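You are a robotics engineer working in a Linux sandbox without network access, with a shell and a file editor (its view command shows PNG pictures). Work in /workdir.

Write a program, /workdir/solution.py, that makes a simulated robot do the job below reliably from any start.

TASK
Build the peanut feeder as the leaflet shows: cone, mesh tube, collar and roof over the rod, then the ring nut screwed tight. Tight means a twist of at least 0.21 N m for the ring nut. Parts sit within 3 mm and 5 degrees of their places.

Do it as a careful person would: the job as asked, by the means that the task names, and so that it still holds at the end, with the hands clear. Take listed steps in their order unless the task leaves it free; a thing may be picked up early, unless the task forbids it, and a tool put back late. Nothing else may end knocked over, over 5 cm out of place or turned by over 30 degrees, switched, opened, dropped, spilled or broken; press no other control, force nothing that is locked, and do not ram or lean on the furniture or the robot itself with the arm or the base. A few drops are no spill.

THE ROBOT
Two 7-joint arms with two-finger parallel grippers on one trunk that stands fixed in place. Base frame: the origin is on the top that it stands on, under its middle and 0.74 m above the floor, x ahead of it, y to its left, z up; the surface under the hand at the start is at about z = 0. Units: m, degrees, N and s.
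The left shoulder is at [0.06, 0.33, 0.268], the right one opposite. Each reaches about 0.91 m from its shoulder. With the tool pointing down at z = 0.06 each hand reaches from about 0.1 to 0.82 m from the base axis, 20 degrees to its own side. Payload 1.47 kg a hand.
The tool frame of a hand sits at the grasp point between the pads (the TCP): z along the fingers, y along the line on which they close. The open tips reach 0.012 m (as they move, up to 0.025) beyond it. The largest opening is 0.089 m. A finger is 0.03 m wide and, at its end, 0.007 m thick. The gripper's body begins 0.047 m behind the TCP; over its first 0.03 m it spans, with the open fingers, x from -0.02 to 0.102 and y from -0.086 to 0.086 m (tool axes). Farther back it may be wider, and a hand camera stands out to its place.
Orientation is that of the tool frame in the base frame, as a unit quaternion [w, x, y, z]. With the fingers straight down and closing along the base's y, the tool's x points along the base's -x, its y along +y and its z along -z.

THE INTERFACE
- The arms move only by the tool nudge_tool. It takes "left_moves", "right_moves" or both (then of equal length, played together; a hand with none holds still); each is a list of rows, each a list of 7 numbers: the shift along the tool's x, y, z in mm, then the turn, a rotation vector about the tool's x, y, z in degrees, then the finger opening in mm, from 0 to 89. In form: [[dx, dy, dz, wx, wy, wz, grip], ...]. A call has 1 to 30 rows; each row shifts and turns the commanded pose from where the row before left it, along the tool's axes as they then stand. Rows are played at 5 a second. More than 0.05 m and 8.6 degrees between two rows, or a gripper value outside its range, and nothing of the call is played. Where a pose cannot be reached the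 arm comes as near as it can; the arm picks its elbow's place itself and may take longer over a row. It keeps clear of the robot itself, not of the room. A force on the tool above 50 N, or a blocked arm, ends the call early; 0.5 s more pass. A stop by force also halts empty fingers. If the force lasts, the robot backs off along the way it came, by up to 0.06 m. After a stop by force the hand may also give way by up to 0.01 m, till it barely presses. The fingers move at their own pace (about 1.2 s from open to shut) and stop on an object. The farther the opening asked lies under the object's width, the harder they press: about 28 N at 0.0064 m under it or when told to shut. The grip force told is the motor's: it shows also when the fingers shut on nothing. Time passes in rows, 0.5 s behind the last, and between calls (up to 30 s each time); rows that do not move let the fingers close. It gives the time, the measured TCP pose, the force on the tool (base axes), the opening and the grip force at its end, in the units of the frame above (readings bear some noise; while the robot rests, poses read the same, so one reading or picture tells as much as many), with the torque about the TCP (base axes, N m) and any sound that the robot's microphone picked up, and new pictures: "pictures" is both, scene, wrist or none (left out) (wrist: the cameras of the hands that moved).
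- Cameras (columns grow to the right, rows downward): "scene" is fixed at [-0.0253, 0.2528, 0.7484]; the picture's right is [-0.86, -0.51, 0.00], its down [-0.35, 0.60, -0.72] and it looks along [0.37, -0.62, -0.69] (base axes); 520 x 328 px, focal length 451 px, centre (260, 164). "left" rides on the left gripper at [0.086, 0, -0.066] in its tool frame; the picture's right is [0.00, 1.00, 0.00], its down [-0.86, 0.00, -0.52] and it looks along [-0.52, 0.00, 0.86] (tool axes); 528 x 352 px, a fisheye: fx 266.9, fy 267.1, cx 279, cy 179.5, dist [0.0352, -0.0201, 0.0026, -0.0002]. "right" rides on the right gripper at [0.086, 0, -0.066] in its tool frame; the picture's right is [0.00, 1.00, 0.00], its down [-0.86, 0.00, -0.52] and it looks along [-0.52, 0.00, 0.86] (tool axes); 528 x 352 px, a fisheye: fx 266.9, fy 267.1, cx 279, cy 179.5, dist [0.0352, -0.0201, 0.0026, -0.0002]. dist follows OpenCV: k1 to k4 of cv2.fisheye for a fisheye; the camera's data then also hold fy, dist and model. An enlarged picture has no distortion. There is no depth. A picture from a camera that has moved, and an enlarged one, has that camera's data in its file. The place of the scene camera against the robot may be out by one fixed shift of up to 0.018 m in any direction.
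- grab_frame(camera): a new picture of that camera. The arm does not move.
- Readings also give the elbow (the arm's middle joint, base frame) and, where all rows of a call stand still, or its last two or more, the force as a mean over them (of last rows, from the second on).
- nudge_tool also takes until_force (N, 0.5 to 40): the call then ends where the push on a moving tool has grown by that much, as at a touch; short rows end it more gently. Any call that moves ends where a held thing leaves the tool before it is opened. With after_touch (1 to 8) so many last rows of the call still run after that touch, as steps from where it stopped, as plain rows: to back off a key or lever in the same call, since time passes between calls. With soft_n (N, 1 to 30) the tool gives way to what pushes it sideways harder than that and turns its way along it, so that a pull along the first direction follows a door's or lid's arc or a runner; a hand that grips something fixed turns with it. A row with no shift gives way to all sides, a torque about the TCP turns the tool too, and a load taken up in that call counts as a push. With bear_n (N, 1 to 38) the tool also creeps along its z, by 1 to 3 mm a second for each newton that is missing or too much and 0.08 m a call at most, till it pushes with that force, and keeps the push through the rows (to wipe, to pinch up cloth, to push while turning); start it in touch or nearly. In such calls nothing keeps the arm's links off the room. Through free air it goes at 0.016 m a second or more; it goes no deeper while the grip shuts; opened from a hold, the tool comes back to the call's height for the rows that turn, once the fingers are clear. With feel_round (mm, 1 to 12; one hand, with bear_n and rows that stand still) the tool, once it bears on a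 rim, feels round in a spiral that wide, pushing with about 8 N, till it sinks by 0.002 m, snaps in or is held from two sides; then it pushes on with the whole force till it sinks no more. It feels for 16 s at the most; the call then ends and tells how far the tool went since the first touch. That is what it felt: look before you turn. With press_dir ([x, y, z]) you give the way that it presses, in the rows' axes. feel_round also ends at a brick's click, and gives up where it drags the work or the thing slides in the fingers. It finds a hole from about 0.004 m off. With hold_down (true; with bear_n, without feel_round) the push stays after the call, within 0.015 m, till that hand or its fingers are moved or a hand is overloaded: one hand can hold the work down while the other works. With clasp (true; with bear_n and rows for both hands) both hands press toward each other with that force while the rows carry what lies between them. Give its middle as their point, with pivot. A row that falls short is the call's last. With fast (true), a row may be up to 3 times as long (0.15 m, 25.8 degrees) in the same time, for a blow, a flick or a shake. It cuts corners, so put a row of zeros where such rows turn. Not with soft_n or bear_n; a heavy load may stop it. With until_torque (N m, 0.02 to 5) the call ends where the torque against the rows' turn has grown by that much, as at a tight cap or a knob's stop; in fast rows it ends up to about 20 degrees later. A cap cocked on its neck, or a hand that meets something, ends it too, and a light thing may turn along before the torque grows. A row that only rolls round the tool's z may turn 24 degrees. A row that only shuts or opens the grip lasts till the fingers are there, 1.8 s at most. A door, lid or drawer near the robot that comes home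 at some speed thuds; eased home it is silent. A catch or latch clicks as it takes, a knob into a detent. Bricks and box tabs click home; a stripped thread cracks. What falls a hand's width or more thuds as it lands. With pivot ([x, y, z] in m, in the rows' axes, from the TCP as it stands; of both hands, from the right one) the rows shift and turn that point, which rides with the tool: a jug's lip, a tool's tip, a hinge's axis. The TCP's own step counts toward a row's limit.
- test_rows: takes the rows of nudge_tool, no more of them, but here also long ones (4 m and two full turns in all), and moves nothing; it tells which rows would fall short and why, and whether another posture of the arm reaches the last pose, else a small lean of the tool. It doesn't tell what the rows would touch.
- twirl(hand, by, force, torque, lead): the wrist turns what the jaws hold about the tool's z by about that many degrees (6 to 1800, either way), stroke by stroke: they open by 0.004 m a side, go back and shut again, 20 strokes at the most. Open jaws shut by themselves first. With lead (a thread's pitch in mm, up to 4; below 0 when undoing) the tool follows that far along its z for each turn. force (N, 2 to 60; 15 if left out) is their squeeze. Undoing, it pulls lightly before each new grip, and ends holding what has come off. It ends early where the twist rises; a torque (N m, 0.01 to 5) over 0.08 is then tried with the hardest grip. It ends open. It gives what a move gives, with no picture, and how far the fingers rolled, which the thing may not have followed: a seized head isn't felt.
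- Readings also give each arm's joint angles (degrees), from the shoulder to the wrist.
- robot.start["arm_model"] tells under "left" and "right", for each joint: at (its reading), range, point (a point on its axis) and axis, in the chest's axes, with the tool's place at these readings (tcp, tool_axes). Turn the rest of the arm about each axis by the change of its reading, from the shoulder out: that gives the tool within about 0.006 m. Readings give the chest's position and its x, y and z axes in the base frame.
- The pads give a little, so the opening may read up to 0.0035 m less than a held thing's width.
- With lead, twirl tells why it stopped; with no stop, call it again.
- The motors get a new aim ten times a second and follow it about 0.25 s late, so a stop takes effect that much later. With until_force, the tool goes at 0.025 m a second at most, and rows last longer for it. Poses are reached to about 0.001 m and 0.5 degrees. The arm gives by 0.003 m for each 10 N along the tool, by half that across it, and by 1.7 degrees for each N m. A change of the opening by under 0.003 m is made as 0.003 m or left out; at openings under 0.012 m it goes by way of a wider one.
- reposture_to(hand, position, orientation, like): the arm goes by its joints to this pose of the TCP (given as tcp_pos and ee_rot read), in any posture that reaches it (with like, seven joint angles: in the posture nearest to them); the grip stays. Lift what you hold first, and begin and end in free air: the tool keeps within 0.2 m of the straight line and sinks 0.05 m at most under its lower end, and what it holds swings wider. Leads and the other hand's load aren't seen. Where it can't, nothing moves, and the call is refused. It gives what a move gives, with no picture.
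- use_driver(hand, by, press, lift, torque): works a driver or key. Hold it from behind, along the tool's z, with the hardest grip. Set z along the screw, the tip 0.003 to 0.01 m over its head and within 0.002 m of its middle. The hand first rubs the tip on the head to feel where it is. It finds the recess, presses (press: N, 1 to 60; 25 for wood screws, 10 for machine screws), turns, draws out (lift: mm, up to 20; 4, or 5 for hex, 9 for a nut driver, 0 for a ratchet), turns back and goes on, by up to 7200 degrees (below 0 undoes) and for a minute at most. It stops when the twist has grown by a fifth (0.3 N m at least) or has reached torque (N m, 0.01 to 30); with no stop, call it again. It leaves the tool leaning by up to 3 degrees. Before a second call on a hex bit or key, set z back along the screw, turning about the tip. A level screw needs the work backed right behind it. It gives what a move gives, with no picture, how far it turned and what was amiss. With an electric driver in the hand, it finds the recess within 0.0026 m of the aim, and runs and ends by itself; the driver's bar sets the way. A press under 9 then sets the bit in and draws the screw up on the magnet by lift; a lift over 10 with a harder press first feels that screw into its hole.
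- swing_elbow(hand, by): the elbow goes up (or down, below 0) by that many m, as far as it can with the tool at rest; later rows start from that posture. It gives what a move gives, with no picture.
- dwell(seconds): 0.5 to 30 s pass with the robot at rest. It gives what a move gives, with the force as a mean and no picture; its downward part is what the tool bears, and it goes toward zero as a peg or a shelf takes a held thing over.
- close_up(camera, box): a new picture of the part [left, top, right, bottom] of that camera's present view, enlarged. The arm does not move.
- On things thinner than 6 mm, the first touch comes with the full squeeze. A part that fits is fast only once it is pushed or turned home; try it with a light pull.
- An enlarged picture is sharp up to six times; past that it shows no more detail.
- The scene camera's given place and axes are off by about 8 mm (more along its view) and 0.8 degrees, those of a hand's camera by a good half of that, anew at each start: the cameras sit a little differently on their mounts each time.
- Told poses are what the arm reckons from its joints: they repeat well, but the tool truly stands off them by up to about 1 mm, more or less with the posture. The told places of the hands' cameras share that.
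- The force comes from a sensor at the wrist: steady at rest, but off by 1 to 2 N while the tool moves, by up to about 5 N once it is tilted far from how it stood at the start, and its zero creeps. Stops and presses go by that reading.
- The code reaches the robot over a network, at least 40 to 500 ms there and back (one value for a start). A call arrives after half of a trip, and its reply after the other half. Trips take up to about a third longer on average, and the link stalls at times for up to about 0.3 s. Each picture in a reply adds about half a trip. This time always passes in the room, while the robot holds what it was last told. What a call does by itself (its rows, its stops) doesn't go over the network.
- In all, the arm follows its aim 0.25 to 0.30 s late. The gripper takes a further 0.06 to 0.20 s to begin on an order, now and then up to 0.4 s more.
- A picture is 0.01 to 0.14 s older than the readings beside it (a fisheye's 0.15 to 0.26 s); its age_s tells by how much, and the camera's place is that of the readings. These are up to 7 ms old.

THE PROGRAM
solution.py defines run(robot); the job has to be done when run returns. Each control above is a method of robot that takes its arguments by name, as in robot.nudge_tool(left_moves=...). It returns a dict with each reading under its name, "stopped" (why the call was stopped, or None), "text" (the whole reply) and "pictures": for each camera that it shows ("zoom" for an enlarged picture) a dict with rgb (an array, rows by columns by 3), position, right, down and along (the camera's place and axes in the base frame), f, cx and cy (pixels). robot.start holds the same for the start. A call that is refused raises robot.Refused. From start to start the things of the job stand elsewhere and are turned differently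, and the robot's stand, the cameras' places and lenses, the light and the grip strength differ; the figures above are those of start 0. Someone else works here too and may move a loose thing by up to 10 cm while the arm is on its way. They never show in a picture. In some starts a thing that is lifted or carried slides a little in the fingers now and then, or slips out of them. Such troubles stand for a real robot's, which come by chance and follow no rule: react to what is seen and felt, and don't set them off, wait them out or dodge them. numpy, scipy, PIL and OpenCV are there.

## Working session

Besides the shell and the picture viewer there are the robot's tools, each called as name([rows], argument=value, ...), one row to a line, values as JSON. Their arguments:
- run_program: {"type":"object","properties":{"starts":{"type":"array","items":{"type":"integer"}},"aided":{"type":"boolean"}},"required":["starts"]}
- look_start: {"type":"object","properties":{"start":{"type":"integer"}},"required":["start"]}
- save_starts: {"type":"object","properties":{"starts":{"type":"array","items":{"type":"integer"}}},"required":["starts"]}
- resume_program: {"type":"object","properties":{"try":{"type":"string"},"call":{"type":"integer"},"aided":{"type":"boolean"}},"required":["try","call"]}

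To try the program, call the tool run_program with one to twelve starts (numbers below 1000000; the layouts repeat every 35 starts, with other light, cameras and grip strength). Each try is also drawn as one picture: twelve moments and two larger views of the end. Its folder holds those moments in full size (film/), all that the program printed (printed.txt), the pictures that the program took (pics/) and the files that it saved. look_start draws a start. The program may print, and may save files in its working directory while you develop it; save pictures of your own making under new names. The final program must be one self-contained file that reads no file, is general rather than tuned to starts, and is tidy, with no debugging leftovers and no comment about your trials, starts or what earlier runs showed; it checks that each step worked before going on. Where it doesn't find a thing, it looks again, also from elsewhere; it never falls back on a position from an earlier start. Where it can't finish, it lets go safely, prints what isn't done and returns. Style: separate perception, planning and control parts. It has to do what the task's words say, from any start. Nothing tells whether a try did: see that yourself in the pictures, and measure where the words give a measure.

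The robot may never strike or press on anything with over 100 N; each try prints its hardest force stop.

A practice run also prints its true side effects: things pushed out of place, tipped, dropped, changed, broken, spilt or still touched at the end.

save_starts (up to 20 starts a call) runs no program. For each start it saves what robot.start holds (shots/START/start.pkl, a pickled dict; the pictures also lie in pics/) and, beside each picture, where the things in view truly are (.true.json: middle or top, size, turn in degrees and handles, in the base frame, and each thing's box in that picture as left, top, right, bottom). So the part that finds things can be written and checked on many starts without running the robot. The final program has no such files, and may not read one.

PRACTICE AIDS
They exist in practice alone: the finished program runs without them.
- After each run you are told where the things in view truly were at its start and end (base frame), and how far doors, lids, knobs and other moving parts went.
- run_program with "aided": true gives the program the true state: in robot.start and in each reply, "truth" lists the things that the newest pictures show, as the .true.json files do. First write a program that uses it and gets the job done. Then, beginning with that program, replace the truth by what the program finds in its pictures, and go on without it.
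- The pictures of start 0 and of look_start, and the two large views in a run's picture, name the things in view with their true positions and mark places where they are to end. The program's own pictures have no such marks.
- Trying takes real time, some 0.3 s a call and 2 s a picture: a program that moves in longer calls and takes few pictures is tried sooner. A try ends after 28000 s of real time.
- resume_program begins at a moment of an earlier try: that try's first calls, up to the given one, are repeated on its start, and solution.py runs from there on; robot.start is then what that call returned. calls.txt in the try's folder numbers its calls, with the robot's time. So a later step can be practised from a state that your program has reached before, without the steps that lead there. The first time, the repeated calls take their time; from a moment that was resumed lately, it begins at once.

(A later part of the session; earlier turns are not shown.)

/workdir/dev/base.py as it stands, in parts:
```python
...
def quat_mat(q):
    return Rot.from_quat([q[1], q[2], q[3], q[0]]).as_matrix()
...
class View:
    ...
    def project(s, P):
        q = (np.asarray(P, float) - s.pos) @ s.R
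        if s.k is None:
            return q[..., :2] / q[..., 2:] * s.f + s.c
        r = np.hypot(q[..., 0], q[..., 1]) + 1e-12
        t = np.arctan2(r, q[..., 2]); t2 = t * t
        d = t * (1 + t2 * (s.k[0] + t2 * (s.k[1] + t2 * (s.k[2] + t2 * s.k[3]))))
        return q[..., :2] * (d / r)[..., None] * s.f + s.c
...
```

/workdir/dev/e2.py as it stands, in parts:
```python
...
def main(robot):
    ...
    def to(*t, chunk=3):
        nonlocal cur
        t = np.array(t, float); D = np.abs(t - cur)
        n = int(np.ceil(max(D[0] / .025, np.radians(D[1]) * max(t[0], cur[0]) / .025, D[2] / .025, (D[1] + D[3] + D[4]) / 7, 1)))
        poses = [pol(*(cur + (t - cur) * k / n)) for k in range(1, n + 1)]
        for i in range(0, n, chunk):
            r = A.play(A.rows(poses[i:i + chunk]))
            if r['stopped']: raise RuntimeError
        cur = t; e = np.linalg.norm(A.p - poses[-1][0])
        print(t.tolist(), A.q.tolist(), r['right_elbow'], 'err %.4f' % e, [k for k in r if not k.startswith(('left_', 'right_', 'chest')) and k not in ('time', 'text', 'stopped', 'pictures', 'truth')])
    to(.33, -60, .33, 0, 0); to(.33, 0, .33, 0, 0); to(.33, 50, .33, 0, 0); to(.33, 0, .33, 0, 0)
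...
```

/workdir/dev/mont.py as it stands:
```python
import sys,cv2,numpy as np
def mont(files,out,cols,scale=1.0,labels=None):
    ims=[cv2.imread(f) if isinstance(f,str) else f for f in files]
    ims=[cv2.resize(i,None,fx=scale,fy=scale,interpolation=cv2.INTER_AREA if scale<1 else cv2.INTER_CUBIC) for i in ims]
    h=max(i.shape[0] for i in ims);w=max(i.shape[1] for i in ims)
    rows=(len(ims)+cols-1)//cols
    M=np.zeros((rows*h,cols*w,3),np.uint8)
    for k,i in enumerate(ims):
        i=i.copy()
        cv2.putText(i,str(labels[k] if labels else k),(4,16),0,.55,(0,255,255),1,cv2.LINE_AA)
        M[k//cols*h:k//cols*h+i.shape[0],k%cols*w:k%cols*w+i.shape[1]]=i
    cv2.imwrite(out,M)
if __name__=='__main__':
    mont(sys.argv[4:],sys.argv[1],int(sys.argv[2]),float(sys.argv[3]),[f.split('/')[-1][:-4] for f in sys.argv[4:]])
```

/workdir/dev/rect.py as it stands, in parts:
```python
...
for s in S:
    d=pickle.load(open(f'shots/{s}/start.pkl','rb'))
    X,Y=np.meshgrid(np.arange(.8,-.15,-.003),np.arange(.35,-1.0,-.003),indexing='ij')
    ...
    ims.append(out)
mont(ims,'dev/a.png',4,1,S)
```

```bash
cd /workdir; d=$(ls -d runs/* | tail -1); sed -e 's/right hand would fall short: row [0-9, ]*//; s/another posture of the arm reaches the last pose/OTHER/; s/no clear posture reaches the last pose from here/NONE/; s/about the base axes//; s/the arm would meet the robot.s body/BODY/' $d/printed.txt | cut -c1-190 | head -125
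```

```text
L p [0.3498, 0.3303, 0.3601] q [14.3, -36.8, -9.6, 127.1, -5.6, 89.3, -153.2] F [0.0, -0.1, -0.3] T [0.03, -0.01, 0.0] w 0.0888 0.1
[0.33, -60.0, 0.33, 0.0, 0.0] [-51.7, -29.4, -6.4, 127.3, -3.0, 81.7, 3.2] [-0.005, -0.257, 0.549] err 0.0005 ["right joints allow a turn about the tool's z of"]
[0.33, 0.0, 0.33, 0.0, 0.0] [-23.1, -30.6, 17.2, 127.0, 9.1, 82.7, -9.5] [-0.0309, -0.274, 0.5462] err 0.0002 ["right joints allow a turn about the tool's z of"]
[0.33, 50.0, 0.33, 0.0, 0.0] [1.3, -37.7, 34.7, 126.4, 20.4, 86.4, -21.2] [-0.0862, -0.3041, 0.526] err 0.0005 ["right joints allow a turn about the tool's z of"]
[0.33, 0.0, 0.33, 0.0, 0.0] [-22.5, -30.8, 16.9, 127.2, 8.8, 82.4, -8.9] [-0.033, -0.2752, 0.5461] err 0.0008 ["right joints allow a turn about the tool's z of"]
[0.33, 0.0, 0.33, 90.0, 0.0] [-3.1, -29.4, 2.2, 127.5, 1.5, 81.5, -91.5] [-0.038, -0.3231, 0.549] err 0.0008 ["right joints allow a turn about the tool's z of"]
[0.33, 0.0, 0.33, 160.0, 0.0] [10.9, -29.3, -8.4, 127.3, -4.0, 81.8, -155.6] [-0.035, -0.356, 0.5489] err 0.0005 ["right joints allow a turn about the tool's z of"]
[0.33, 0.0, 0.33, 0.0, 0.0] [-23.1, -30.9, 17.3, 127.2, 9.1, 82.5, -9.2] [-0.032, -0.2742, 0.545] err 0.0004 ["right joints allow a turn about the tool's z of"]
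[0.33, 0.0, 0.33, -160.0, 0.0] [-62.4, -44.6, 41.7, 125.7, 28.2, 90.7, 130.4] [0.0079, -0.156, 0.504] err 0.0006 ["right joints allow a turn about the tool's z of"]
[0.33, 0.0, 0.33, 0.0, 0.0] [-23.7, -31.1, 17.9, 127.4, 9.1, 82.4, -9.7] [-0.0329, -0.272, 0.5451] err 0.0007 ["right joints allow a turn about the tool's z of"]
[0.33, 0.0, 0.3, 0.0, 35.0] [-23.7, 1.4, 24.0, 103.8, -0.3, 109.9, 0.7] [0.1189, -0.3321, 0.56] err 0.0010 ["right joints allow a turn about the tool's z of"]
[0.33, 0.0, 0.3, 90.0, 35.0] [-9.1, -25.7, 26.3, 131.9, -22.8, 81.5, -70.5] [-0.02, -0.294, 0.5521] err 0.0006 ["right joints allow a turn about the tool's z of"]
[0.33, 0.0, 0.3, 150.0, 35.0] [12.4, -53.0, 0.4, 157.3, -29.2, 52.0, -123.8] [-0.1379, -0.3728, 0.4858] err 0.0004 ["right joints allow a turn about the tool's z of"]
[0.33, 0.0, 0.3, 0.0, 35.0] [-22.5, 1.2, 22.7, 104.0, -0.3, 109.8, 0.6] [0.1179, -0.3322, 0.5599] err 0.0003 ["right joints allow a turn about the tool's z of"]
[0.33, 0.0, 0.3, -90.0, 35.0] [-39.3, -23.0, 13.5, 130.5, 35.9, 90.6, 56.5] [0.016, -0.278, 0.5581] err 0.0005 ["right joints allow a turn about the tool's z of"]
[0.33, 0.0, 0.3, -150.0, 35.0] [-47.7, -58.1, 22.9, 154.0, 53.9, 71.0, 104.4] [-0.075, -0.1512, 0.4642] err 0.0002 ["right joints allow a turn about the tool's z of"]
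[0.33, 0.0, 0.3, 0.0, 35.0] [-22.8, 1.0, 23.0, 104.1, -0.3, 109.7, 0.4] [0.1171, -0.332, 0.5599] err 0.0005 ["right joints allow a turn about the tool's z of"]
[0.33, 0.0, 0.3, 0.0, 0.0] [-24.4, -31.3, 19.2, 132.2, 10.1, 77.8, -10.0] [-0.033, -0.2691, 0.5442] err 0.0005 ["right joints allow a turn about the tool's z of"]
time: 139.2
left_tcp_pos: [0.3497, 0.3303, 0.3603]
left_ee_rot: [0.0, -0.175, 0.984, -0.001]
left_contact_force: [0.0, -0.1, 0.0]
left_ft_torque: [0.03, 0.0, 0.0]
left_grip_width: 0.0888
left_finger_force: 0.1
left_joint angles: [14.4, -36.8, -9.6, 127.0, -5.7, 89.4, -153.1]
left_elbow: [-0.0681, 0.372, 0.5341]
right_tcp_pos: [0.3898, -0.3295, 0.3]
right_ee_rot: [0.0, 1.0, 0.0, 0.001]
right_contact_force: [0.2, 0.1, -0.1]
right_ft_torque: [-0.02, 0.03, 0.01]
right_grip_width: 0.0888
right_finger_force: 0.1
right_joint angles: [-6.9, -29.5, 5.5, 132.5, 2.8, 76.8, -2.7]
right_elbow: [-0.0371, -0.3129, 0.549]
right hand out of reach, approached as far as the arm can: row 1
chest position: [-0.0, -0.0001, 0.2679]
chest axes: [[1.0, 0.0, 0.0], [0.0, 1.0, 0.0], [0.0, 0.0, 1.0]]
[0.45, -30.0, 0.28, 0.0, 0.0] [-20.9, -5.8, -8.7, 114.7, -0.9, 70.6, 0.4] [0.078, -0.345, 0.5651] err 0.0002 ["right joints allow a turn about the tool's z of"]
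[0.25, -30.0, 0.25, 0.0, 0.0] [-22.3, -46.9, -6.1, 151.1, -4.4, 75.7, 4.4] [-0.107, -0.267, 0.5059] err 0.0001 ["right joints allow a turn about the tool's z of"]
[0.25, 30.0, 0.25, 0.0, 0.0] [12.2, -48.2, 13.2, 150.8, 10.5, 76.7, -11.3] [-0.123, -0.3569, 0.5022] err 0.0013 ["right joints allow a turn about the tool's z of"]
[0.33, 50.0, 0.28, 0.0, 35.0] [18.4, 1.3, 32.1, 107.1, -0.5, 106.5, 0.6] [0.0998, -0.2868, 0.5598] err 0.0006 ["right joints allow a turn about the tool's z of"]
[0.2, 50.0, 0.2, 0.0, 35.0] [19.4, -22.9, 28.1, 141.9, 6.4, 94.0, -9.5] [-0.016, -0.3297, 0.556] err 0.0008 ["right joints allow a turn about the tool's z of"]
0 0 0.09 (row 3: joint 2, 4 at its end (1 is at the shoulder); short by 0.086 m and 0.0 degrees; NONE; it does with the tool turned by [-30.0, -3.0, 0.0] degrees )
0 0 0.12 (row 3: joint 2, 4 at its end (1 is at the shoulder); short by 0.06 m and 0.0 degrees; NONE; it does with the tool turned by [-10.0, -11.0, 0.0] degrees )
0 0 0.15 (row 3: joint 2, 4 at its end (1 is at the shoulder); short by 0.03 m and 0.0 degrees; OTHER)
0 0 0.18 every row is in reach
0 0 0.21 every row is in reach
0 45 0.09 (row 3: joint 2, 4 at its end (1 is at the shoulder); short by 0.086 m and 0.0 degrees; NONE)
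0 45 0.12 (row 3: joint 2, 4 at its end (1 is at the shoulder); short by 0.06 m and 0.0 degrees; OTHER)
0 45 0.15 (row 3: joint 2, 4 at its end (1 is at the shoulder); short by 0.03 m and 0.0 degrees; OTHER)
0 45 0.18 every row is in reach
0 45 0.21 every row is in reach
0 90 0.09 (row 2: BODY; short by 0.029 m and 0.0 degrees; NONE)
0 90 0.12 (row 3: joint 2, 4 at its end (1 is at the shoulder); short by 0.06 m and 0.0 degrees; NONE)
0 90 0.15 (row 3: joint 2, 4 at its end (1 is at the shoulder); short by 0.031 m and 0.0 degrees; NONE; it does with the tool turned by [-11.0, 10.0, 0.0] degrees )
0 90 0.18 every row is in reach
0 90 0.21 every row is in reach
15 0 0.09 (row 3: joint 2, 4 at its end (1 is at the shoulder); short by 0.014 m and 0.0 degrees; NONE; it does with the tool turned by [-15.0, -1.0, 3.0] degrees )
15 0 0.12 every row is in reach
15 0 0.15 every row is in reach
15 0 0.18 every row is in reach
15 0 0.21 every row is in reach
15 45 0.09 (row 3: BODY; short by 0.044 m and 0.0 degrees; NONE)
15 45 0.12 (row 3: BODY; short by 0.008 m and 0.0 degrees; OTHER)
15 45 0.15 every row is in reach
15 45 0.18 every row is in reach
15 45 0.21 every row is in reach
15 90 0.09 (row 2: joint 4 at its end (1 is at the shoulder); short by 0.025 m and 0.0 degrees; NONE)
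15 90 0.12 (row 3: BODY; short by 0.05 m and 0.0 degrees; NONE)
15 90 0.15 (row 3: joint 4 at its end (1 is at the shoulder); short by 0.012 m and 0.0 degrees; NONE; it does with the tool turned by [-11.0, 9.0, -4.0] degrees )
15 90 0.18 every row is in reach
15 90 0.21 every row is in reach
25 0 0.09 every row is in reach
25 0 0.12 every row is in reach
25 0 0.15 every row is in reach
25 0 0.18 every row is in reach
25 0 0.21 every row is in reach
25 45 0.09 (row 3: BODY; short by 0.052 m and 0.0 degrees; NONE)
25 45 0.12 every row is in reach
25 45 0.15 every row is in reach
25 45 0.18 every row is in reach
25 45 0.21 every row is in reach
25 90 0.09 (row 2: BODY; short by 0.019 m and 0.0 degrees; NONE)
25 90 0.12 (row 3: BODY; short by 0.04 m and 0.0 degrees; NONE)
25 90 0.15 (row 3: BODY; short by 0.005 m and 0.0 degrees; NONE; it does with the tool turned by [-10.0, 9.0, -6.0] degrees )
25 90 0.18 every row is in reach
25 90 0.21 every row is in reach
35 0 0.09 every row is in reach
35 0 0.12 every row is in reach
35 0 0.15 every row is in reach
35 0 0.18 every row is in reach
35 0 0.21 every row is in reach
35 45 0.09 (row 3: BODY; short by 0.047 m and 0.0 degrees; NONE)
35 45 0.12 every row is in reach
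35 45 0.15 every row is in reach
35 45 0.18 every row is in reach
35 45 0.21 every row is in reach
35 90 0.09 (row 2: BODY; short by 0.012 m and 0.0 degrees; NONE)
35 90 0.12 (row 3: BODY; short by 0.035 m and 0.0 degrees; NONE)
35 90 0.15 every row is in reach
35 90 0.18 every row is in reach
35 90 0.21 every row is in reach
45 0 0.09 every row is in reach
45 0 0.12 every row is in reach
45 0 0.15 every row is in reach
45 0 0.18 every row is in reach
45 0 0.21 every row is in reach
45 45 0.09 (row 3: BODY; short by 0.047 m and 0.0 degrees; NONE)
45 45 0.12 every row is in reach
45 45 0.15 every row is in reach
45 45 0.18 every row is in reach
45 45 0.21 every row is in reach
45 90 0.09 (row 2: BODY; short by 0.006 m and 0.0 degrees; NONE)
45 90 0.12 (row 3: BODY; short by 0.032 m and 0.0 degrees; NONE)
45 90 0.15 every row is in reach
45 90 0.18 every row is in reach
45 90 0.21 every row is in reach
[0.2, 30.0, 0.2, 0.0, 35.0] [9.4, -21.8, 19.0, 142.4, 4.0, 93.2, -5.7] [-0.0052, -0.3229, 0.5581] err 0.0007 ["right joints allow a turn about the tool's z of"]
[0.15, 30.0, 0.1, 0.0, 35.0] [10.6, -20.1, 20.1, 159.8, 5.6, 74.6, -6.2] [0.003, -0.322, 0.5599] err 0.0009 ["right joints allow a turn about the tool's z of"]
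[0.12, 30.0, 0.05, 0.0, 35.0] [10.9, -16.4, 21.1, 168.0, 6.1, 62.7, -5.0] [0.0207, -0.318, 0.563] err 0.0003 ["right joints allow a turn about the tool's z of"]
[0.1, 30.0, 0.04, 0.0, 35.0] [11.7, -18.1, 21.2, 172.1, 7.3, 60.2, -5.6] [0.013, -0.3199, 0.5621] err 0.0005 ["right joints allow a turn about the tool's z of"]
[0.2, 30.0, 0.2, 0.0, 35.0] [8.1, -21.9, 20.4, 142.3, 4.5, 93.2, -6.2] [-0.0062, -0.3209, 0.5582] err 0.0007 ["right joints allow a turn about the tool's z of"]
[0.33, 0.0, 0.3, 0.0, 35.0] [-6.8, 1.3, 6.8, 103.8, 0.0, 110.1, 0.4] [0.1191, -0.331, 0.5598] err 0.0002 ["right joints allow a turn about the tool's z of"]
```

```bash
cd /workdir; cat > dev/kin.py <<'E'
import sys;sys.path.insert(0,'dev')
from base import *
class Kin:
    def __init__(s, start, side):
        m = start['arm_model'][side]; c = np.array(start['chest position'])
        s.q0 = np.radians(m['at']); s.pt = np.array(m['point']) + c; s.ax = np.array(m['axis']); s.ax /= np.linalg.norm(s.ax, axis=1, keepdims=True)
        s.tcp = np.array(m['tcp']) + c; s.R0 = Rot.from_matrix(np.array(m['tool_axes']).T).as_matrix()
    def fk(s, q):
        R, t = np.eye(3), np.zeros(3); P, A, F = [], [], []
        for i in range(7):
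            P.append(R @ s.pt[i] + t); A.append(R @ s.ax[i])
            Ri = Rot.from_rotvec(s.ax[i] * (q[i] - s.q0[i])).as_matrix()
            t = t + R @ (s.pt[i] - Ri @ s.pt[i]); R = R @ Ri; F.append((R, t))
        p = R @ s.tcp + t; P, A = np.array(P), np.array(A)
        return p, R @ s.R0, np.vstack([np.cross(A, p - P).T, A.T]), P, A
    def step(s, q, p, R, W=np.ones(7), pull=None):
        for it in range(4):
            p0, R0, J, _, _ = s.fk(q)
            e = np.r_[p - p0, Rot.from_matrix(R @ R0.T).as_rotvec()]
            Ji = (J * W).T @ np.linalg.inv((J * W) @ J.T + 1e-6 * np.eye(6))
            q = q + Ji @ e
            if pull is not None and it == 0: q = q + (np.eye(7) - Ji @ J) @ pull(q)
        return q
if __name__=='__main__':
    np.set_printoptions(precision=4,suppress=True,linewidth=150)
    log=pickle.load(open('runs/005_start27/log.pkl','rb'))
    K=Kin(log[0][2],'right')
    p,R,J,P,A=K.fk(np.zeros(7)); print(p,R,P,A,sep='\n')
    S=[(n,np.array(r['right_tcp_pos']),quat_mat(r['right_ee_rot']),np.radians(r['right_joint angles'])) for n,kw,r in log if 'right_tcp_pos' in r]
    print('fk err',np.max([np.abs(K.fk(q)[0]-p) for n,p,R,q in S],0))
    q=S[0][3]
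    for i,(a,b) in enumerate(zip(S,S[1:])):
        if b[0]=='swing_elbow': q=b[3];continue
        w=Rot.from_matrix(a[2].T@b[2]).as_rotvec()
        for t in (1/3,2/3,1): q=K.step(q,a[1]+(b[1]-a[1])*t,a[2]@Rot.from_rotvec(w*t).as_matrix())
        if i%5==0: print(i,np.degrees(b[3]).round(0),np.degrees(q-b[3]).round(1))
E
python3 dev/kin.py
```

```text
[-0.0411 -0.3301  1.1503]
[[-1.      0.0001  0.0001]
 [-0.0001 -1.     -0.    ]
 [ 0.0001 -0.      1.    ]]
[[ 0.06   -0.3301  0.2679]
 [ 0.06   -0.3301  0.2679]
 [ 0.06   -0.3301  0.5609]
 [ 0.1125 -0.3301  0.5609]
 [ 0.0349 -0.3301  0.9034]
 [ 0.0349 -0.3301  0.9034]
 [-0.0411 -0.3301  1.0005]]
[[ 0.      0.      1.    ]
 [ 0.      1.      0.    ]
 [ 0.0001 -0.      1.    ]
 [-0.0001  1.     -0.    ]
 [ 0.      0.      1.    ]
 [-0.0001  1.     -0.    ]
 [ 0.0001 -0.      1.    ]]
fk err [0.0005 0.0009 0.0007]
0 [-80. -15.  -8. 121.  -2.  74.  93.] [-0.   0.   0.  -0.  -0.1  0.1 -0. ]
5 [-57. -27.  -6. 127.  -3.  80.  18.] [ 0.1  0.  -0.1 -0.  -0.1  0.   0.1]
10 [-28. -30.  15. 127.   7.  82.  -7.] [-0.4 -0.2  0.3  0.1  0.2 -0.  -0.2]
15 [  1. -38.  35. 126.  20.  86. -21.] [-0.4 -0.1  0.2 -0.1  0.2  0.2 -0.3]
20 [-19. -30.  15. 127.   7.  82. -29.] [-0.3 -0.1  0.2  0.1  0.2 -0.  -0.2]
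25 [  -0.  -29.    0.  127.   -0.   82. -111.] [-0.3  0.   0.2 -0.   0.2  0.1 -0.2]
30 [   1.  -29.   -1.  127.   -0.   82. -118.] [-0.1  0.   0.1 -0.   0.1 -0.  -0.1]
35 [-20. -30.  16. 127.   8.  82. -22.] [-0.4 -0.   0.3  0.   0.2  0.  -0.2]
40 [-44. -36.  32. 127.  18.  85.  65.] [ 0.1  0.2 -0.  -0.1 -0.1  0.   0.3]
45 [-58. -42.  40. 126.  25.  89. 113.] [ 0.4  0.1 -0.2  0.  -0.2 -0.2  0.2]
50 [-31. -32.  23. 127.  12.  83.  22.] [-0.7 -0.2  0.5  0.   0.3 -0.  -0.3]
55 [-20.  -0.  27. 106.  -8. 109. -15.] [-1.2 -0.   1.1 -0.  -0.   0.1 -0.1]
60 [ -2. -35.  20. 142. -25.  70. -87.] [-0.7 -0.2  0.5  0.1  0.4 -0.2 -0.3]
65 [ -9. -25.  26. 131. -23.  83. -68.] [-2.1 -0.5  1.8  0.1  0.8 -0.4 -0.7]
70 [-22.   1.  23. 104.  -0. 110.   1.] [-4.9  0.   5.  -0.  -0.   0.   0.2]
75 [-39. -23.  14. 130.  36.  91.  56.] [-2.4 -0.3  1.9 -0.1  0.7  0.5 -0.7]
80 [-42. -33.  15. 139.  42.  84.  70.] [-1.8 -0.3  1.4 -0.1  0.7  0.7 -0.5]
85 [-24.   1.  22. 104.   3. 110.   5.] [-3.8  0.1  3.8  0.1 -0.1 -0.1  0.1]
90 [-11. -22.   2. 128.   1.  74.  -1.] [-0.1 -0.   0.1  0.   0.1 -0.   0.1]
95 [-22. -36.  -6. 143.  -4.  72.   5.] [-0.5  0.   0.5 -0.   0.3  0.  -0.3]
100 [ 12. -48.  13. 151.  10.  77. -11.] [-1.  -0.2  0.7 -0.   0.6  0.1 -0.7]
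105 [ 19. -23.  28. 142.   6.  94. -10.] [-2.4 -0.5  2.2 -0.1  0.6  0.1 -0.9]
110 [ 12. -18.  21. 172.   7.  60.  -6.] [-2.7 -0.4  3.3 -0.1  1.2  0.1 -0.9]
115 [ -5.  -2.   9. 110.   0. 107.  -0.] [-1.6 -0.1  1.6  0.1  0.1 -0.  -0.1]
```

```bash
cd /workdir; cat > dev/carve.py <<'E'
import sys;sys.path.insert(0,'dev')
from kin import *
from mont import mont
def frames(K,q):
    R,t=np.eye(3),np.zeros(3);F=[(R,t)]
    for i in range(7):
        Ri=Rot.from_rotvec(K.ax[i]*(q[i]-K.q0[i])).as_matrix(); t=t+R@(K.pt[i]-Ri@K.pt[i]);R=R@Ri;F.append((R,t))
    return F
res=.008
zr={0:(0,.2),1:(.12,.36),2:(.18,.52),3:(.42,.66),4:(.48,.78),5:(.66,1.0),6:(.82,1.06)}
G={i:np.stack(np.meshgrid(np.arange(-.2,.2,res),np.arange(-.2,.2,res),np.arange(*zr[i],res),indexing='ij'),-1) for i in zr}
bad={i:np.zeros(G[i].shape[:3]) for i in zr}; n={i:np.zeros(G[i].shape[:3]) for i in zr}
for s in range(35):
    d=pickle.load(open(f'shots/{s}/start.pkl','rb'))
    for cam in ('scene','right','left'):
        v=View(d['pictures'][cam]); im=cv2.GaussianBlur(v.rgb,(0,0),1).astype(float)+1
        if cam!='scene': continue
        hsv=cv2.cvtColor(v.rgb,cv2.COLOR_RGB2HSV).astype(float)
        bg=((im[...,1]/im[...,0]>1.06)&(im[...,1]/im[...,2]>1.22))|((im[...,0]/im[...,2]>1.6))
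        for side in ('right','left'):
            K=Kin(d,side); F0=frames(K,np.zeros(7)); F=frames(K,np.radians(d[side+'_joint angles']))
            if side=='left' and s==0: print(K.fk(np.zeros(7))[3:])
            for i in zr:
                P=G[i]+[.06,-.33 if side=='right' else .33,0]
                P=((P-F0[i][1])@F0[i][0])@F[i][0].T+F[i][1]
                uv=np.round(v.project(P)).astype(int); ok=(uv[...,0]>=0)&(uv[...,0]<520)&(uv[...,1]>=0)&(uv[...,1]<328)&((P-v.pos)@v.R[:,2]>.05)
                n[i]+=ok; bad[i]+=ok&bg[uv[...,1].clip(0,327),uv[...,0].clip(0,519)]
ims=[]
for ax in (1,0):
  for i in zr:
    occ=(bad[i]<=.06*n[i]+.5)&(n[i]>5)
    im=np.clip(occ.sum(ax)*16,0,255).astype(np.uint8).T[::-1]
    im=cv2.cvtColor(cv2.resize(im,None,fx=5,fy=5,interpolation=cv2.INTER_NEAREST),cv2.COLOR_GRAY2BGR)
    for a in np.arange(-.2,.2,.05): cv2.line(im,(int((a+.204)/res*5),0),(int((a+.204)/res*5),999),(0,0,255) if abs(a)<.01 else (255,100,0))
    for z in np.arange(0,1.2,.05):
        y=im.shape[0]-int((z-zr[i][0]+.004)/res*5); cv2.line(im,(0,y),(999,y),(255,100,0)); cv2.putText(im,'%.2f'%z,(215,y),0,.4,(0,255,0))
    ims.append(im)
mont(ims,'dev/a.png',7,1,[f'{a}z L{i}' for a in 'xy' for i in zr])
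E
python3 dev/carve.py
```

```text
(array([[ 0.06      ,  0.3301    ,  0.2679    ],
       [ 0.06      ,  0.3301    ,  0.2679    ],
       [ 0.06003949,  0.33007152,  0.5608929 ],
       [ 0.1125058 ,  0.33003537,  0.56096312],
       [ 0.03504179,  0.33005694,  0.9034297 ],
       [ 0.03504179,  0.33005694,  0.9034297 ],
       [-0.04093359,  0.33007517,  1.00046393]]), array([[ 0.00000000e+00,  0.00000000e+00, -1.00000000e+00],
       [ 5.43052923e-05,  9.99999999e-01,  0.00000000e+00],
       [-1.99854497e-05,  1.75706163e-05, -1.00000000e+00],
       [ 9.07821660e-05,  9.99999995e-01,  4.28974778e-05],
       [-3.09934272e-05,  2.21372500e-07, -1.00000000e+00],
       [ 1.19582603e-04,  9.99999993e-01, -1.56522602e-05],
       [-9.40282032e-05, -7.05313856e-05, -9.99999993e-01]]))
```

View /workdir/dev/a.png

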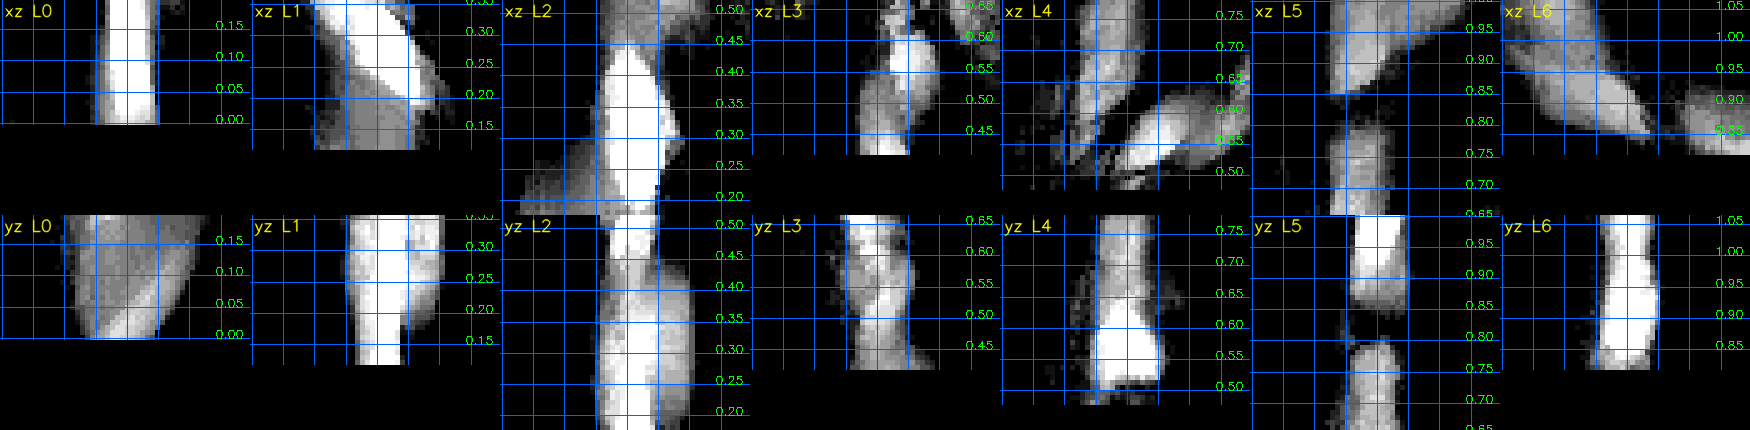

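```bash
cd /workdir; cat > dev/caps.py <<'E'
import sys;sys.path.insert(0,'dev')
from kin import *
from mont import mont
def frames(K,q):
    R,t=np.eye(3),np.zeros(3);F=[(R,t)]
    for i in range(7):
        Ri=Rot.from_rotvec(K.ax[i]*(q[i]-K.q0[i])).as_matrix(); t=t+R@(K.pt[i]-Ri@K.pt[i]);R=R@Ri;F.append((R,t))
    return F
C=[(0,(0,0,0),(0,0,.268),.048),
(1,(0,-.02,.268),(0,.02,.268),.055),
(2,(0,.09,.268),(0,.09,.37),.05),(2,(0,.09,.38),(0,0,.41),.05),(2,(0,0,.41),(0,0,.47),.046),
(3,(0,0,.47),(.0525,-.06,.55),.048),
(4,(.0525,-.06,.561),(.0525,.04,.561),.05),(4,(.0525,.04,.561),(-.025,.02,.62),.05),(4,(-.025,.02,.62),(-.025,0,.74),.046),
(5,(-.025,0,.74),(-.025,.055,.83),.04),(5,(-.025,.055,.83),(-.025,.055,.9035),.04),
(6,(-.025,0,.9035),(-.101,0,.88),.046),(6,(-.101,0,.88),(-.101,0,1.0),.042)]
def draw(im,v,d,side,q):
    K=Kin(d,side); F0=frames(K,np.zeros(7)); F=frames(K,np.radians(q))
    for j,(i,a,b,r) in enumerate(C):
        P=np.linspace(a,b,12)+[.06,-.33 if side=='right' else .33,0]
        P=((P-F0[i][1])@F0[i][0])@F[i][0].T+F[i][1]
        m=np.zeros(im.shape[:2],np.uint8)
        for p in P:
            n=p-v.pos;
            if n@v.R[:,2]<.1: continue
            n/=np.linalg.norm(n);u=np.cross(n,[0,0,1]);u/=np.linalg.norm(u);w=np.cross(n,u);t=np.linspace(0,6.283,24)[:,None]
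            cv2.fillPoly(m,[np.round(v.project(p+r*(np.cos(t)*u+np.sin(t)*w))).astype(np.int32)],1)
        cv2.drawContours(im,cv2.findContours(m,0,1)[0],-1,[(0,0,0),(0,0,255),(255,0,0),(0,160,0),(255,0,255),(0,160,255),(200,200,0)][i],1)
ims=[]
for s in (15,22,27,4,13,25,21,0):
    d=pickle.load(open(f'shots/{s}/start.pkl','rb')); v=View(d['pictures']['scene']); im=v.rgb[...,::-1].copy()
    for side in ('left','right'): draw(im,v,d,side,d[side+'_joint angles'])
    ims.append(im)
log=pickle.load(open('runs/004_start0/log.pkl','rb'))
v=View(log[77][2]['pictures']['left']); im=(255*(v.rgb/255.)**.6).astype(np.uint8)[...,::-1].copy(); draw(im,v,log[0][2],'right',log[76][2]['right_joint angles']); ims.append(im)
mont(ims,'dev/a.png',3,1)
E
python3 dev/caps.py
```

```text
(no output)
```

View /workdir/dev/a.png

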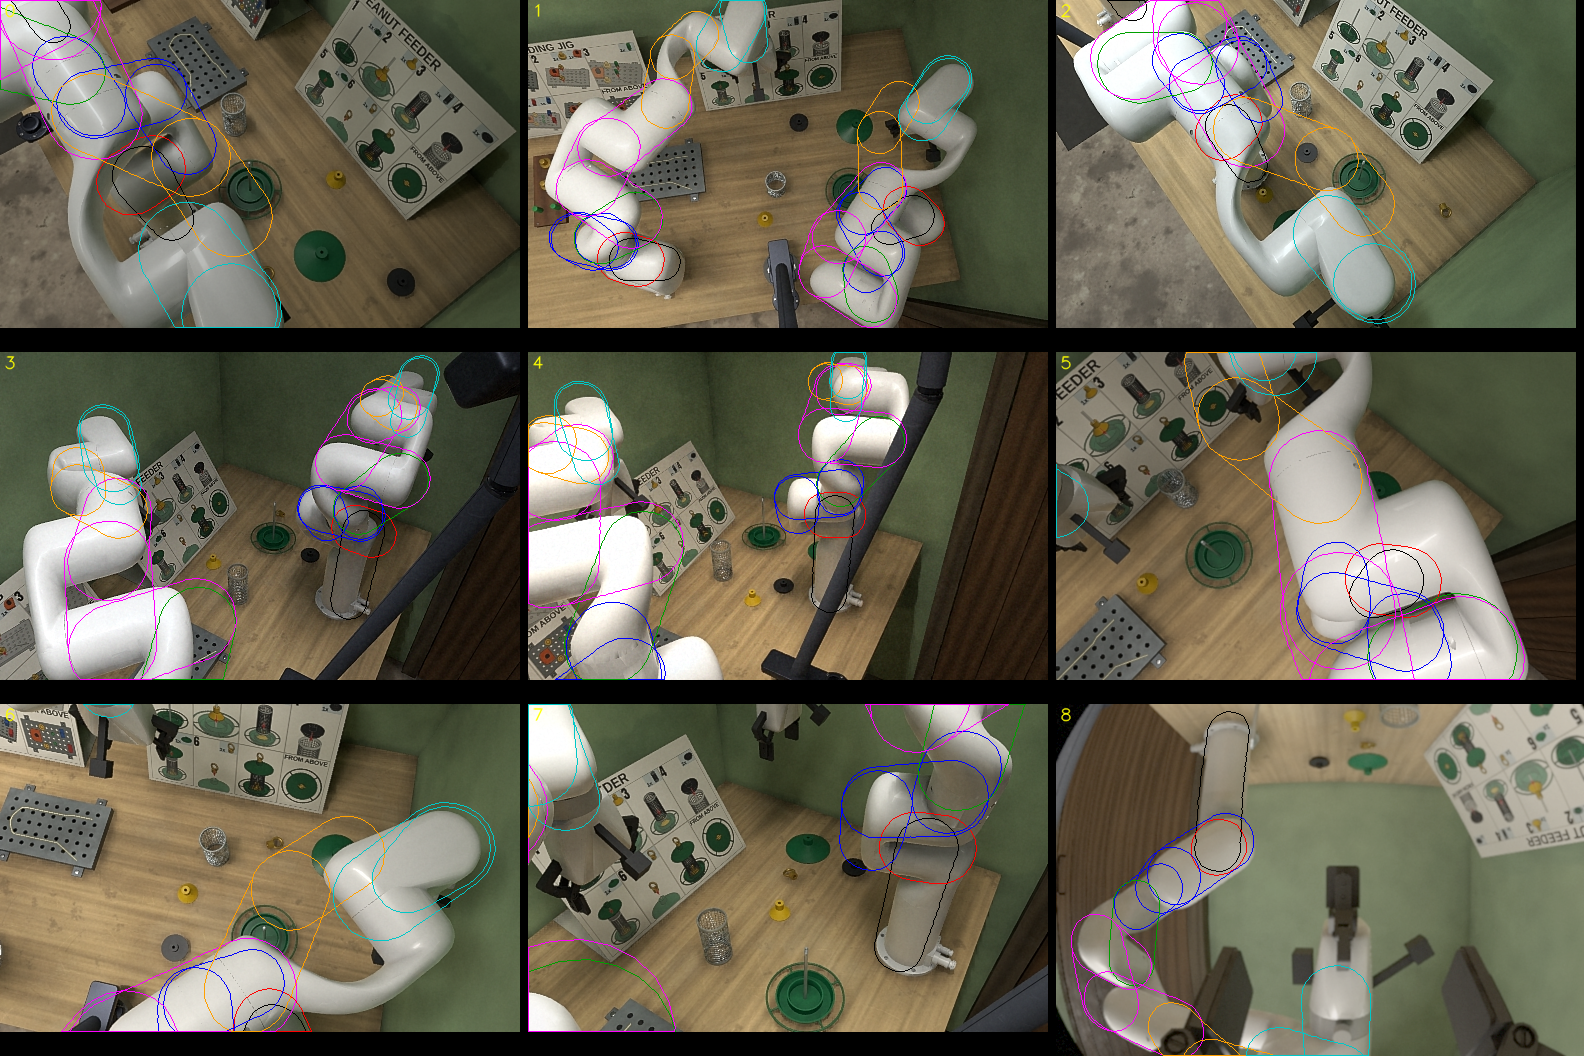

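```bash
cd /workdir; python3 - <<'E'
import re
s=open('dev/caps.py').read()
a=s.index('C=[');b=s.index('def draw')
s=s[:a]+'''C=[(0,(0,0,0),(0,0,.268),.048),
(1,(0,0,.268),(0,.08,.268),.05),
(2,(0,.08,.268),(0,.08,.37),.045),(2,(0,.08,.37),(0,0,.39),.045),(2,(0,0,.39),(0,0,.47),.044),
(3,(0,0,.47),(.0525,0,.561),.048),
(4,(.0525,0,.561),(.0525,-.085,.561),.046),(4,(.0525,-.085,.561),(-.025,-.085,.65),.044),(4,(-.025,-.085,.65),(-.025,0,.66),.044),(4,(-.025,0,.66),(-.025,0,.74),.044),
(5,(-.025,0,.74),(-.025,-.075,.82),.034),(5,(-.025,-.075,.82),(-.025,-.075,.9035),.034),(5,(-.025,-.06,.9035),(-.025,0,.9035),.044),
(6,(-.025,0,.9035),(-.101,0,.88),.044),(6,(-.101,0,.88),(-.101,0,1.0),.042)]
'''+s[b:]
s=s.replace("np.linspace(a,b,12)+","np.linspace(a,b,12)*[1,1 if side=='right' else -1,1]+").replace("(15,22,27,4,13,25,21,0)","(15,22,27,4,21)")
open('dev/caps.py','w').write(s)
E
python3 dev/caps.py
python3 - <<'E'
import sys;sys.path.insert(0,'dev')
from base import *
from mont import mont
# rectify onto the floor and onto the table, to see where the walls stand
ims=[]
for s,z in ((22,-.74),(22,0),(13,-.74),(13,0),(1,-.74),(1,0)):
    d=pickle.load(open(f'shots/{s}/start.pkl','rb'))
    X,Y=np.meshgrid(np.arange(.9,-.7,-.004),np.arange(0,-1.1,-.004),indexing='ij')
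    v=View(d['pictures']['scene']); uv=v.project(np.stack([X,Y,0*X+z],-1)).astype(np.float32)
    im=cv2.remap(v.rgb,uv[...,0],uv[...,1],cv2.INTER_LINEAR); im=(255*(im/255.)**.55).astype(np.uint8)[...,::-1].copy()
    for x in np.arange(-.7,.9,.1): cv2.line(im,(0,int((.9-x)/.004)),(450,int((.9-x)/.004)),(255,0,0) if abs(x)>.01 else (0,0,255),1)
    for y in np.arange(-1.1,0,.1): cv2.line(im,(int((-y)/.004),0),(int((-y)/.004),400),(255,0,0) if abs(y+.5)>.01 else (0,0,255),1)
    ims.append(im)
A=cv2.imread('dev/a.png');mont(ims,'dev/b.png',6,.95);Bm=cv2.imread('dev/b.png')
M=np.zeros((A.shape[0]+Bm.shape[0],max(A.shape[1],Bm.shape[1]),3),np.uint8);M[:A.shape[0],:A.shape[1]]=A;M[A.shape[0]:,:Bm.shape[1]]=Bm;cv2.imwrite('dev/a.png',M)
E
```

```text
(no output)
```

View /workdir/dev/a.png

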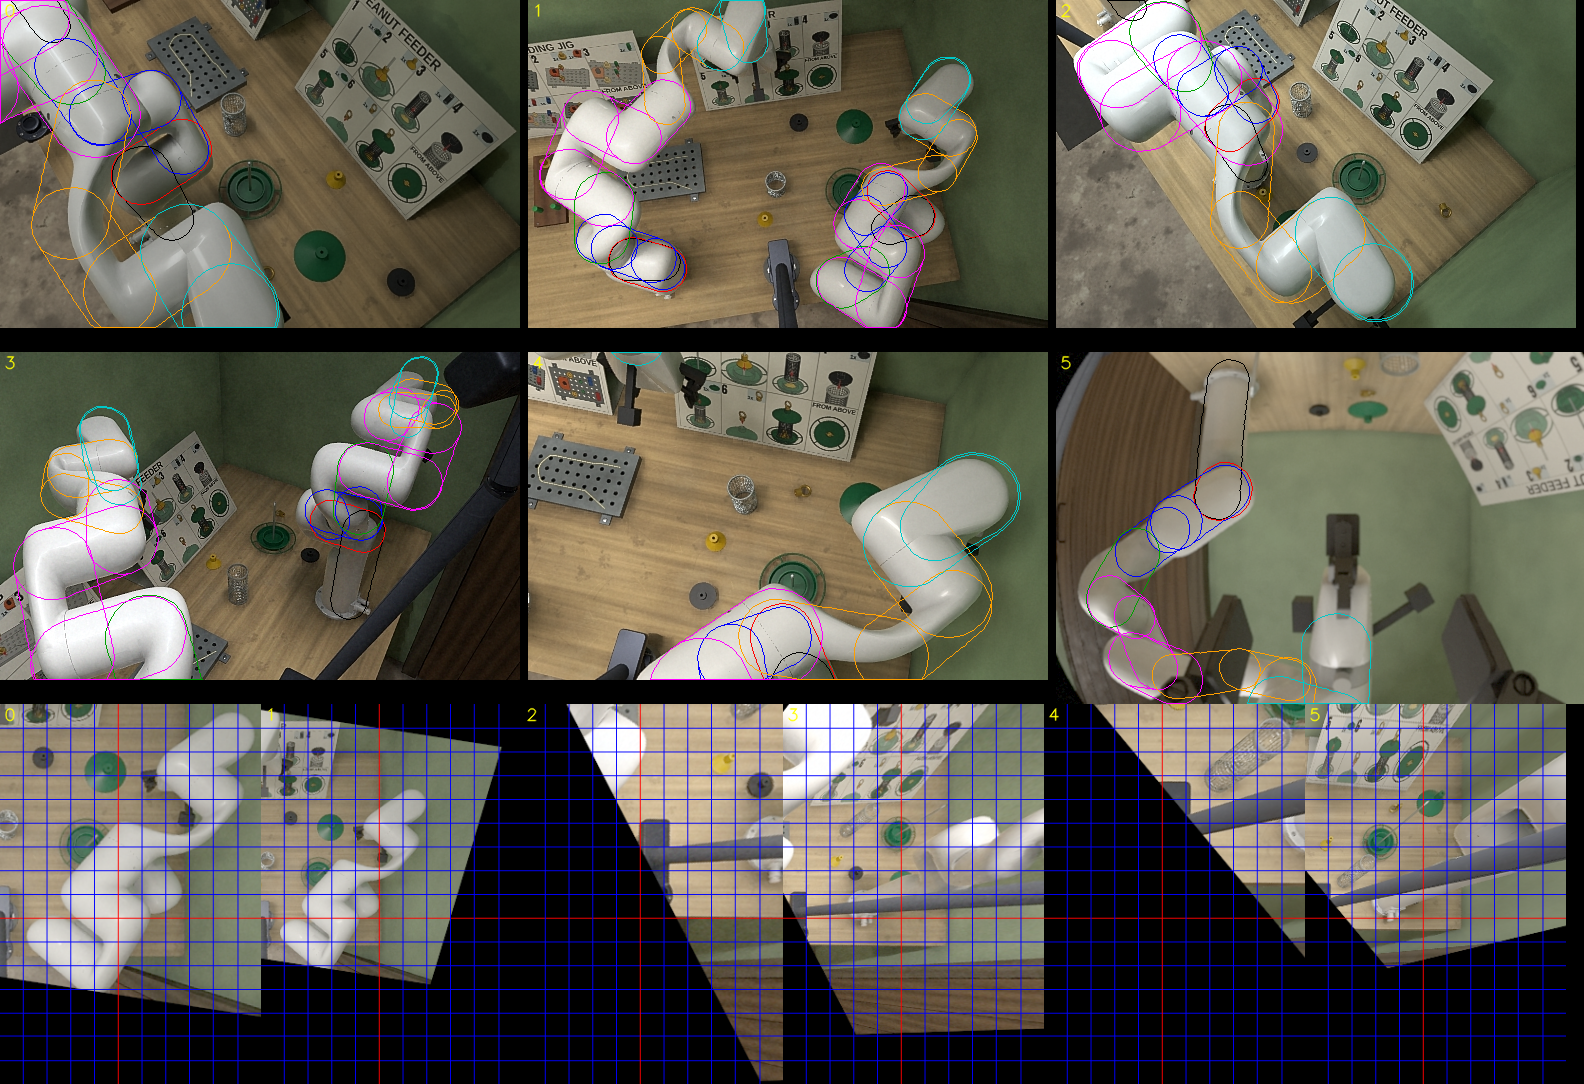

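```bash
cd /workdir; python3 - <<'E'
import sys;sys.path.insert(0,'dev')
from base import *
from mont import mont
def chroma(rgb):
    L=np.log(cv2.GaussianBlur(rgb.astype(np.float32),(0,0),.8)+6)
    return np.dstack([L[...,0]-L[...,1],L[...,2]-(L[...,0]+L[...,1])/2,L.mean(-1)])
names=['feeder dish','feeder roof','feeder cone','mesh tube','tube collar','ring nut','peanut feeder leaflet']
H={n:[] for n in names+['all']}
W=[]
for s in range(35):
    d=pickle.load(open(f'shots/{s}/start.pkl','rb'))
    for c in ('right','left'):
        rgb=d['pictures'][c]['rgb']; C=chroma(rgb)
        m=(C[...,0]>.1)&(C[...,1]<-.25)&(C[...,2]>3.6); w=np.median(C[m],0); W.append(w); C=C-w
        H['all'].append(C[::4,::4].reshape(-1,3))
        for t in json.load(open(f'shots/{s}/pics/000_{c}.true.json'))['things']:
            if t['name'] in H and 'box' in t:
                l,tp,r,b=t['box']; mx,my=(r-l)//5,(b-tp)//5
                H[t['name']].append(C[tp+my:b-my,l+mx:r-mx].reshape(-1,3))
W=np.array(W);print(W.mean(0),W.std(0),W.min(0),W.max(0))
ims=[]
for n,v in H.items():
    v=np.vstack(v); col=[]
    for a,ra in ((0,(-1.6,.5)),(2,(-2.2,1))):
        h=np.histogram2d(v[:,a],v[:,1],bins=(140,110),range=(ra,(-1.4,.8)))[0][::-1]
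        im=cv2.applyColorMap((np.log1p(h)/np.log1p(h.max())*255).astype(np.uint8),cv2.COLORMAP_INFERNO); im=cv2.resize(im,None,fx=2,fy=2,interpolation=0)
        for g in np.arange(-2,1.1,.5):
            cv2.line(im,(int((g+1.4)*100),0),(int((g+1.4)*100),280),(0,255,0) if g==0 else (90,90,90)); y=int((ra[1]-g)/(ra[1]-ra[0])*280); cv2.line(im,(0,y),(220,y),(0,255,0) if g==0 else (90,90,90))
        col.append(im)
    ims.append(np.vstack(col))
mont(ims,'dev/a.png',8,1,list(H))
E
```

```text
[ 0.16761558 -0.427236    4.743178  ] [0.02777101 0.04047415 0.12138211] [ 0.1081481 -0.547539   4.476101 ] [ 0.24862432 -0.32977867  4.9578753 ]
```

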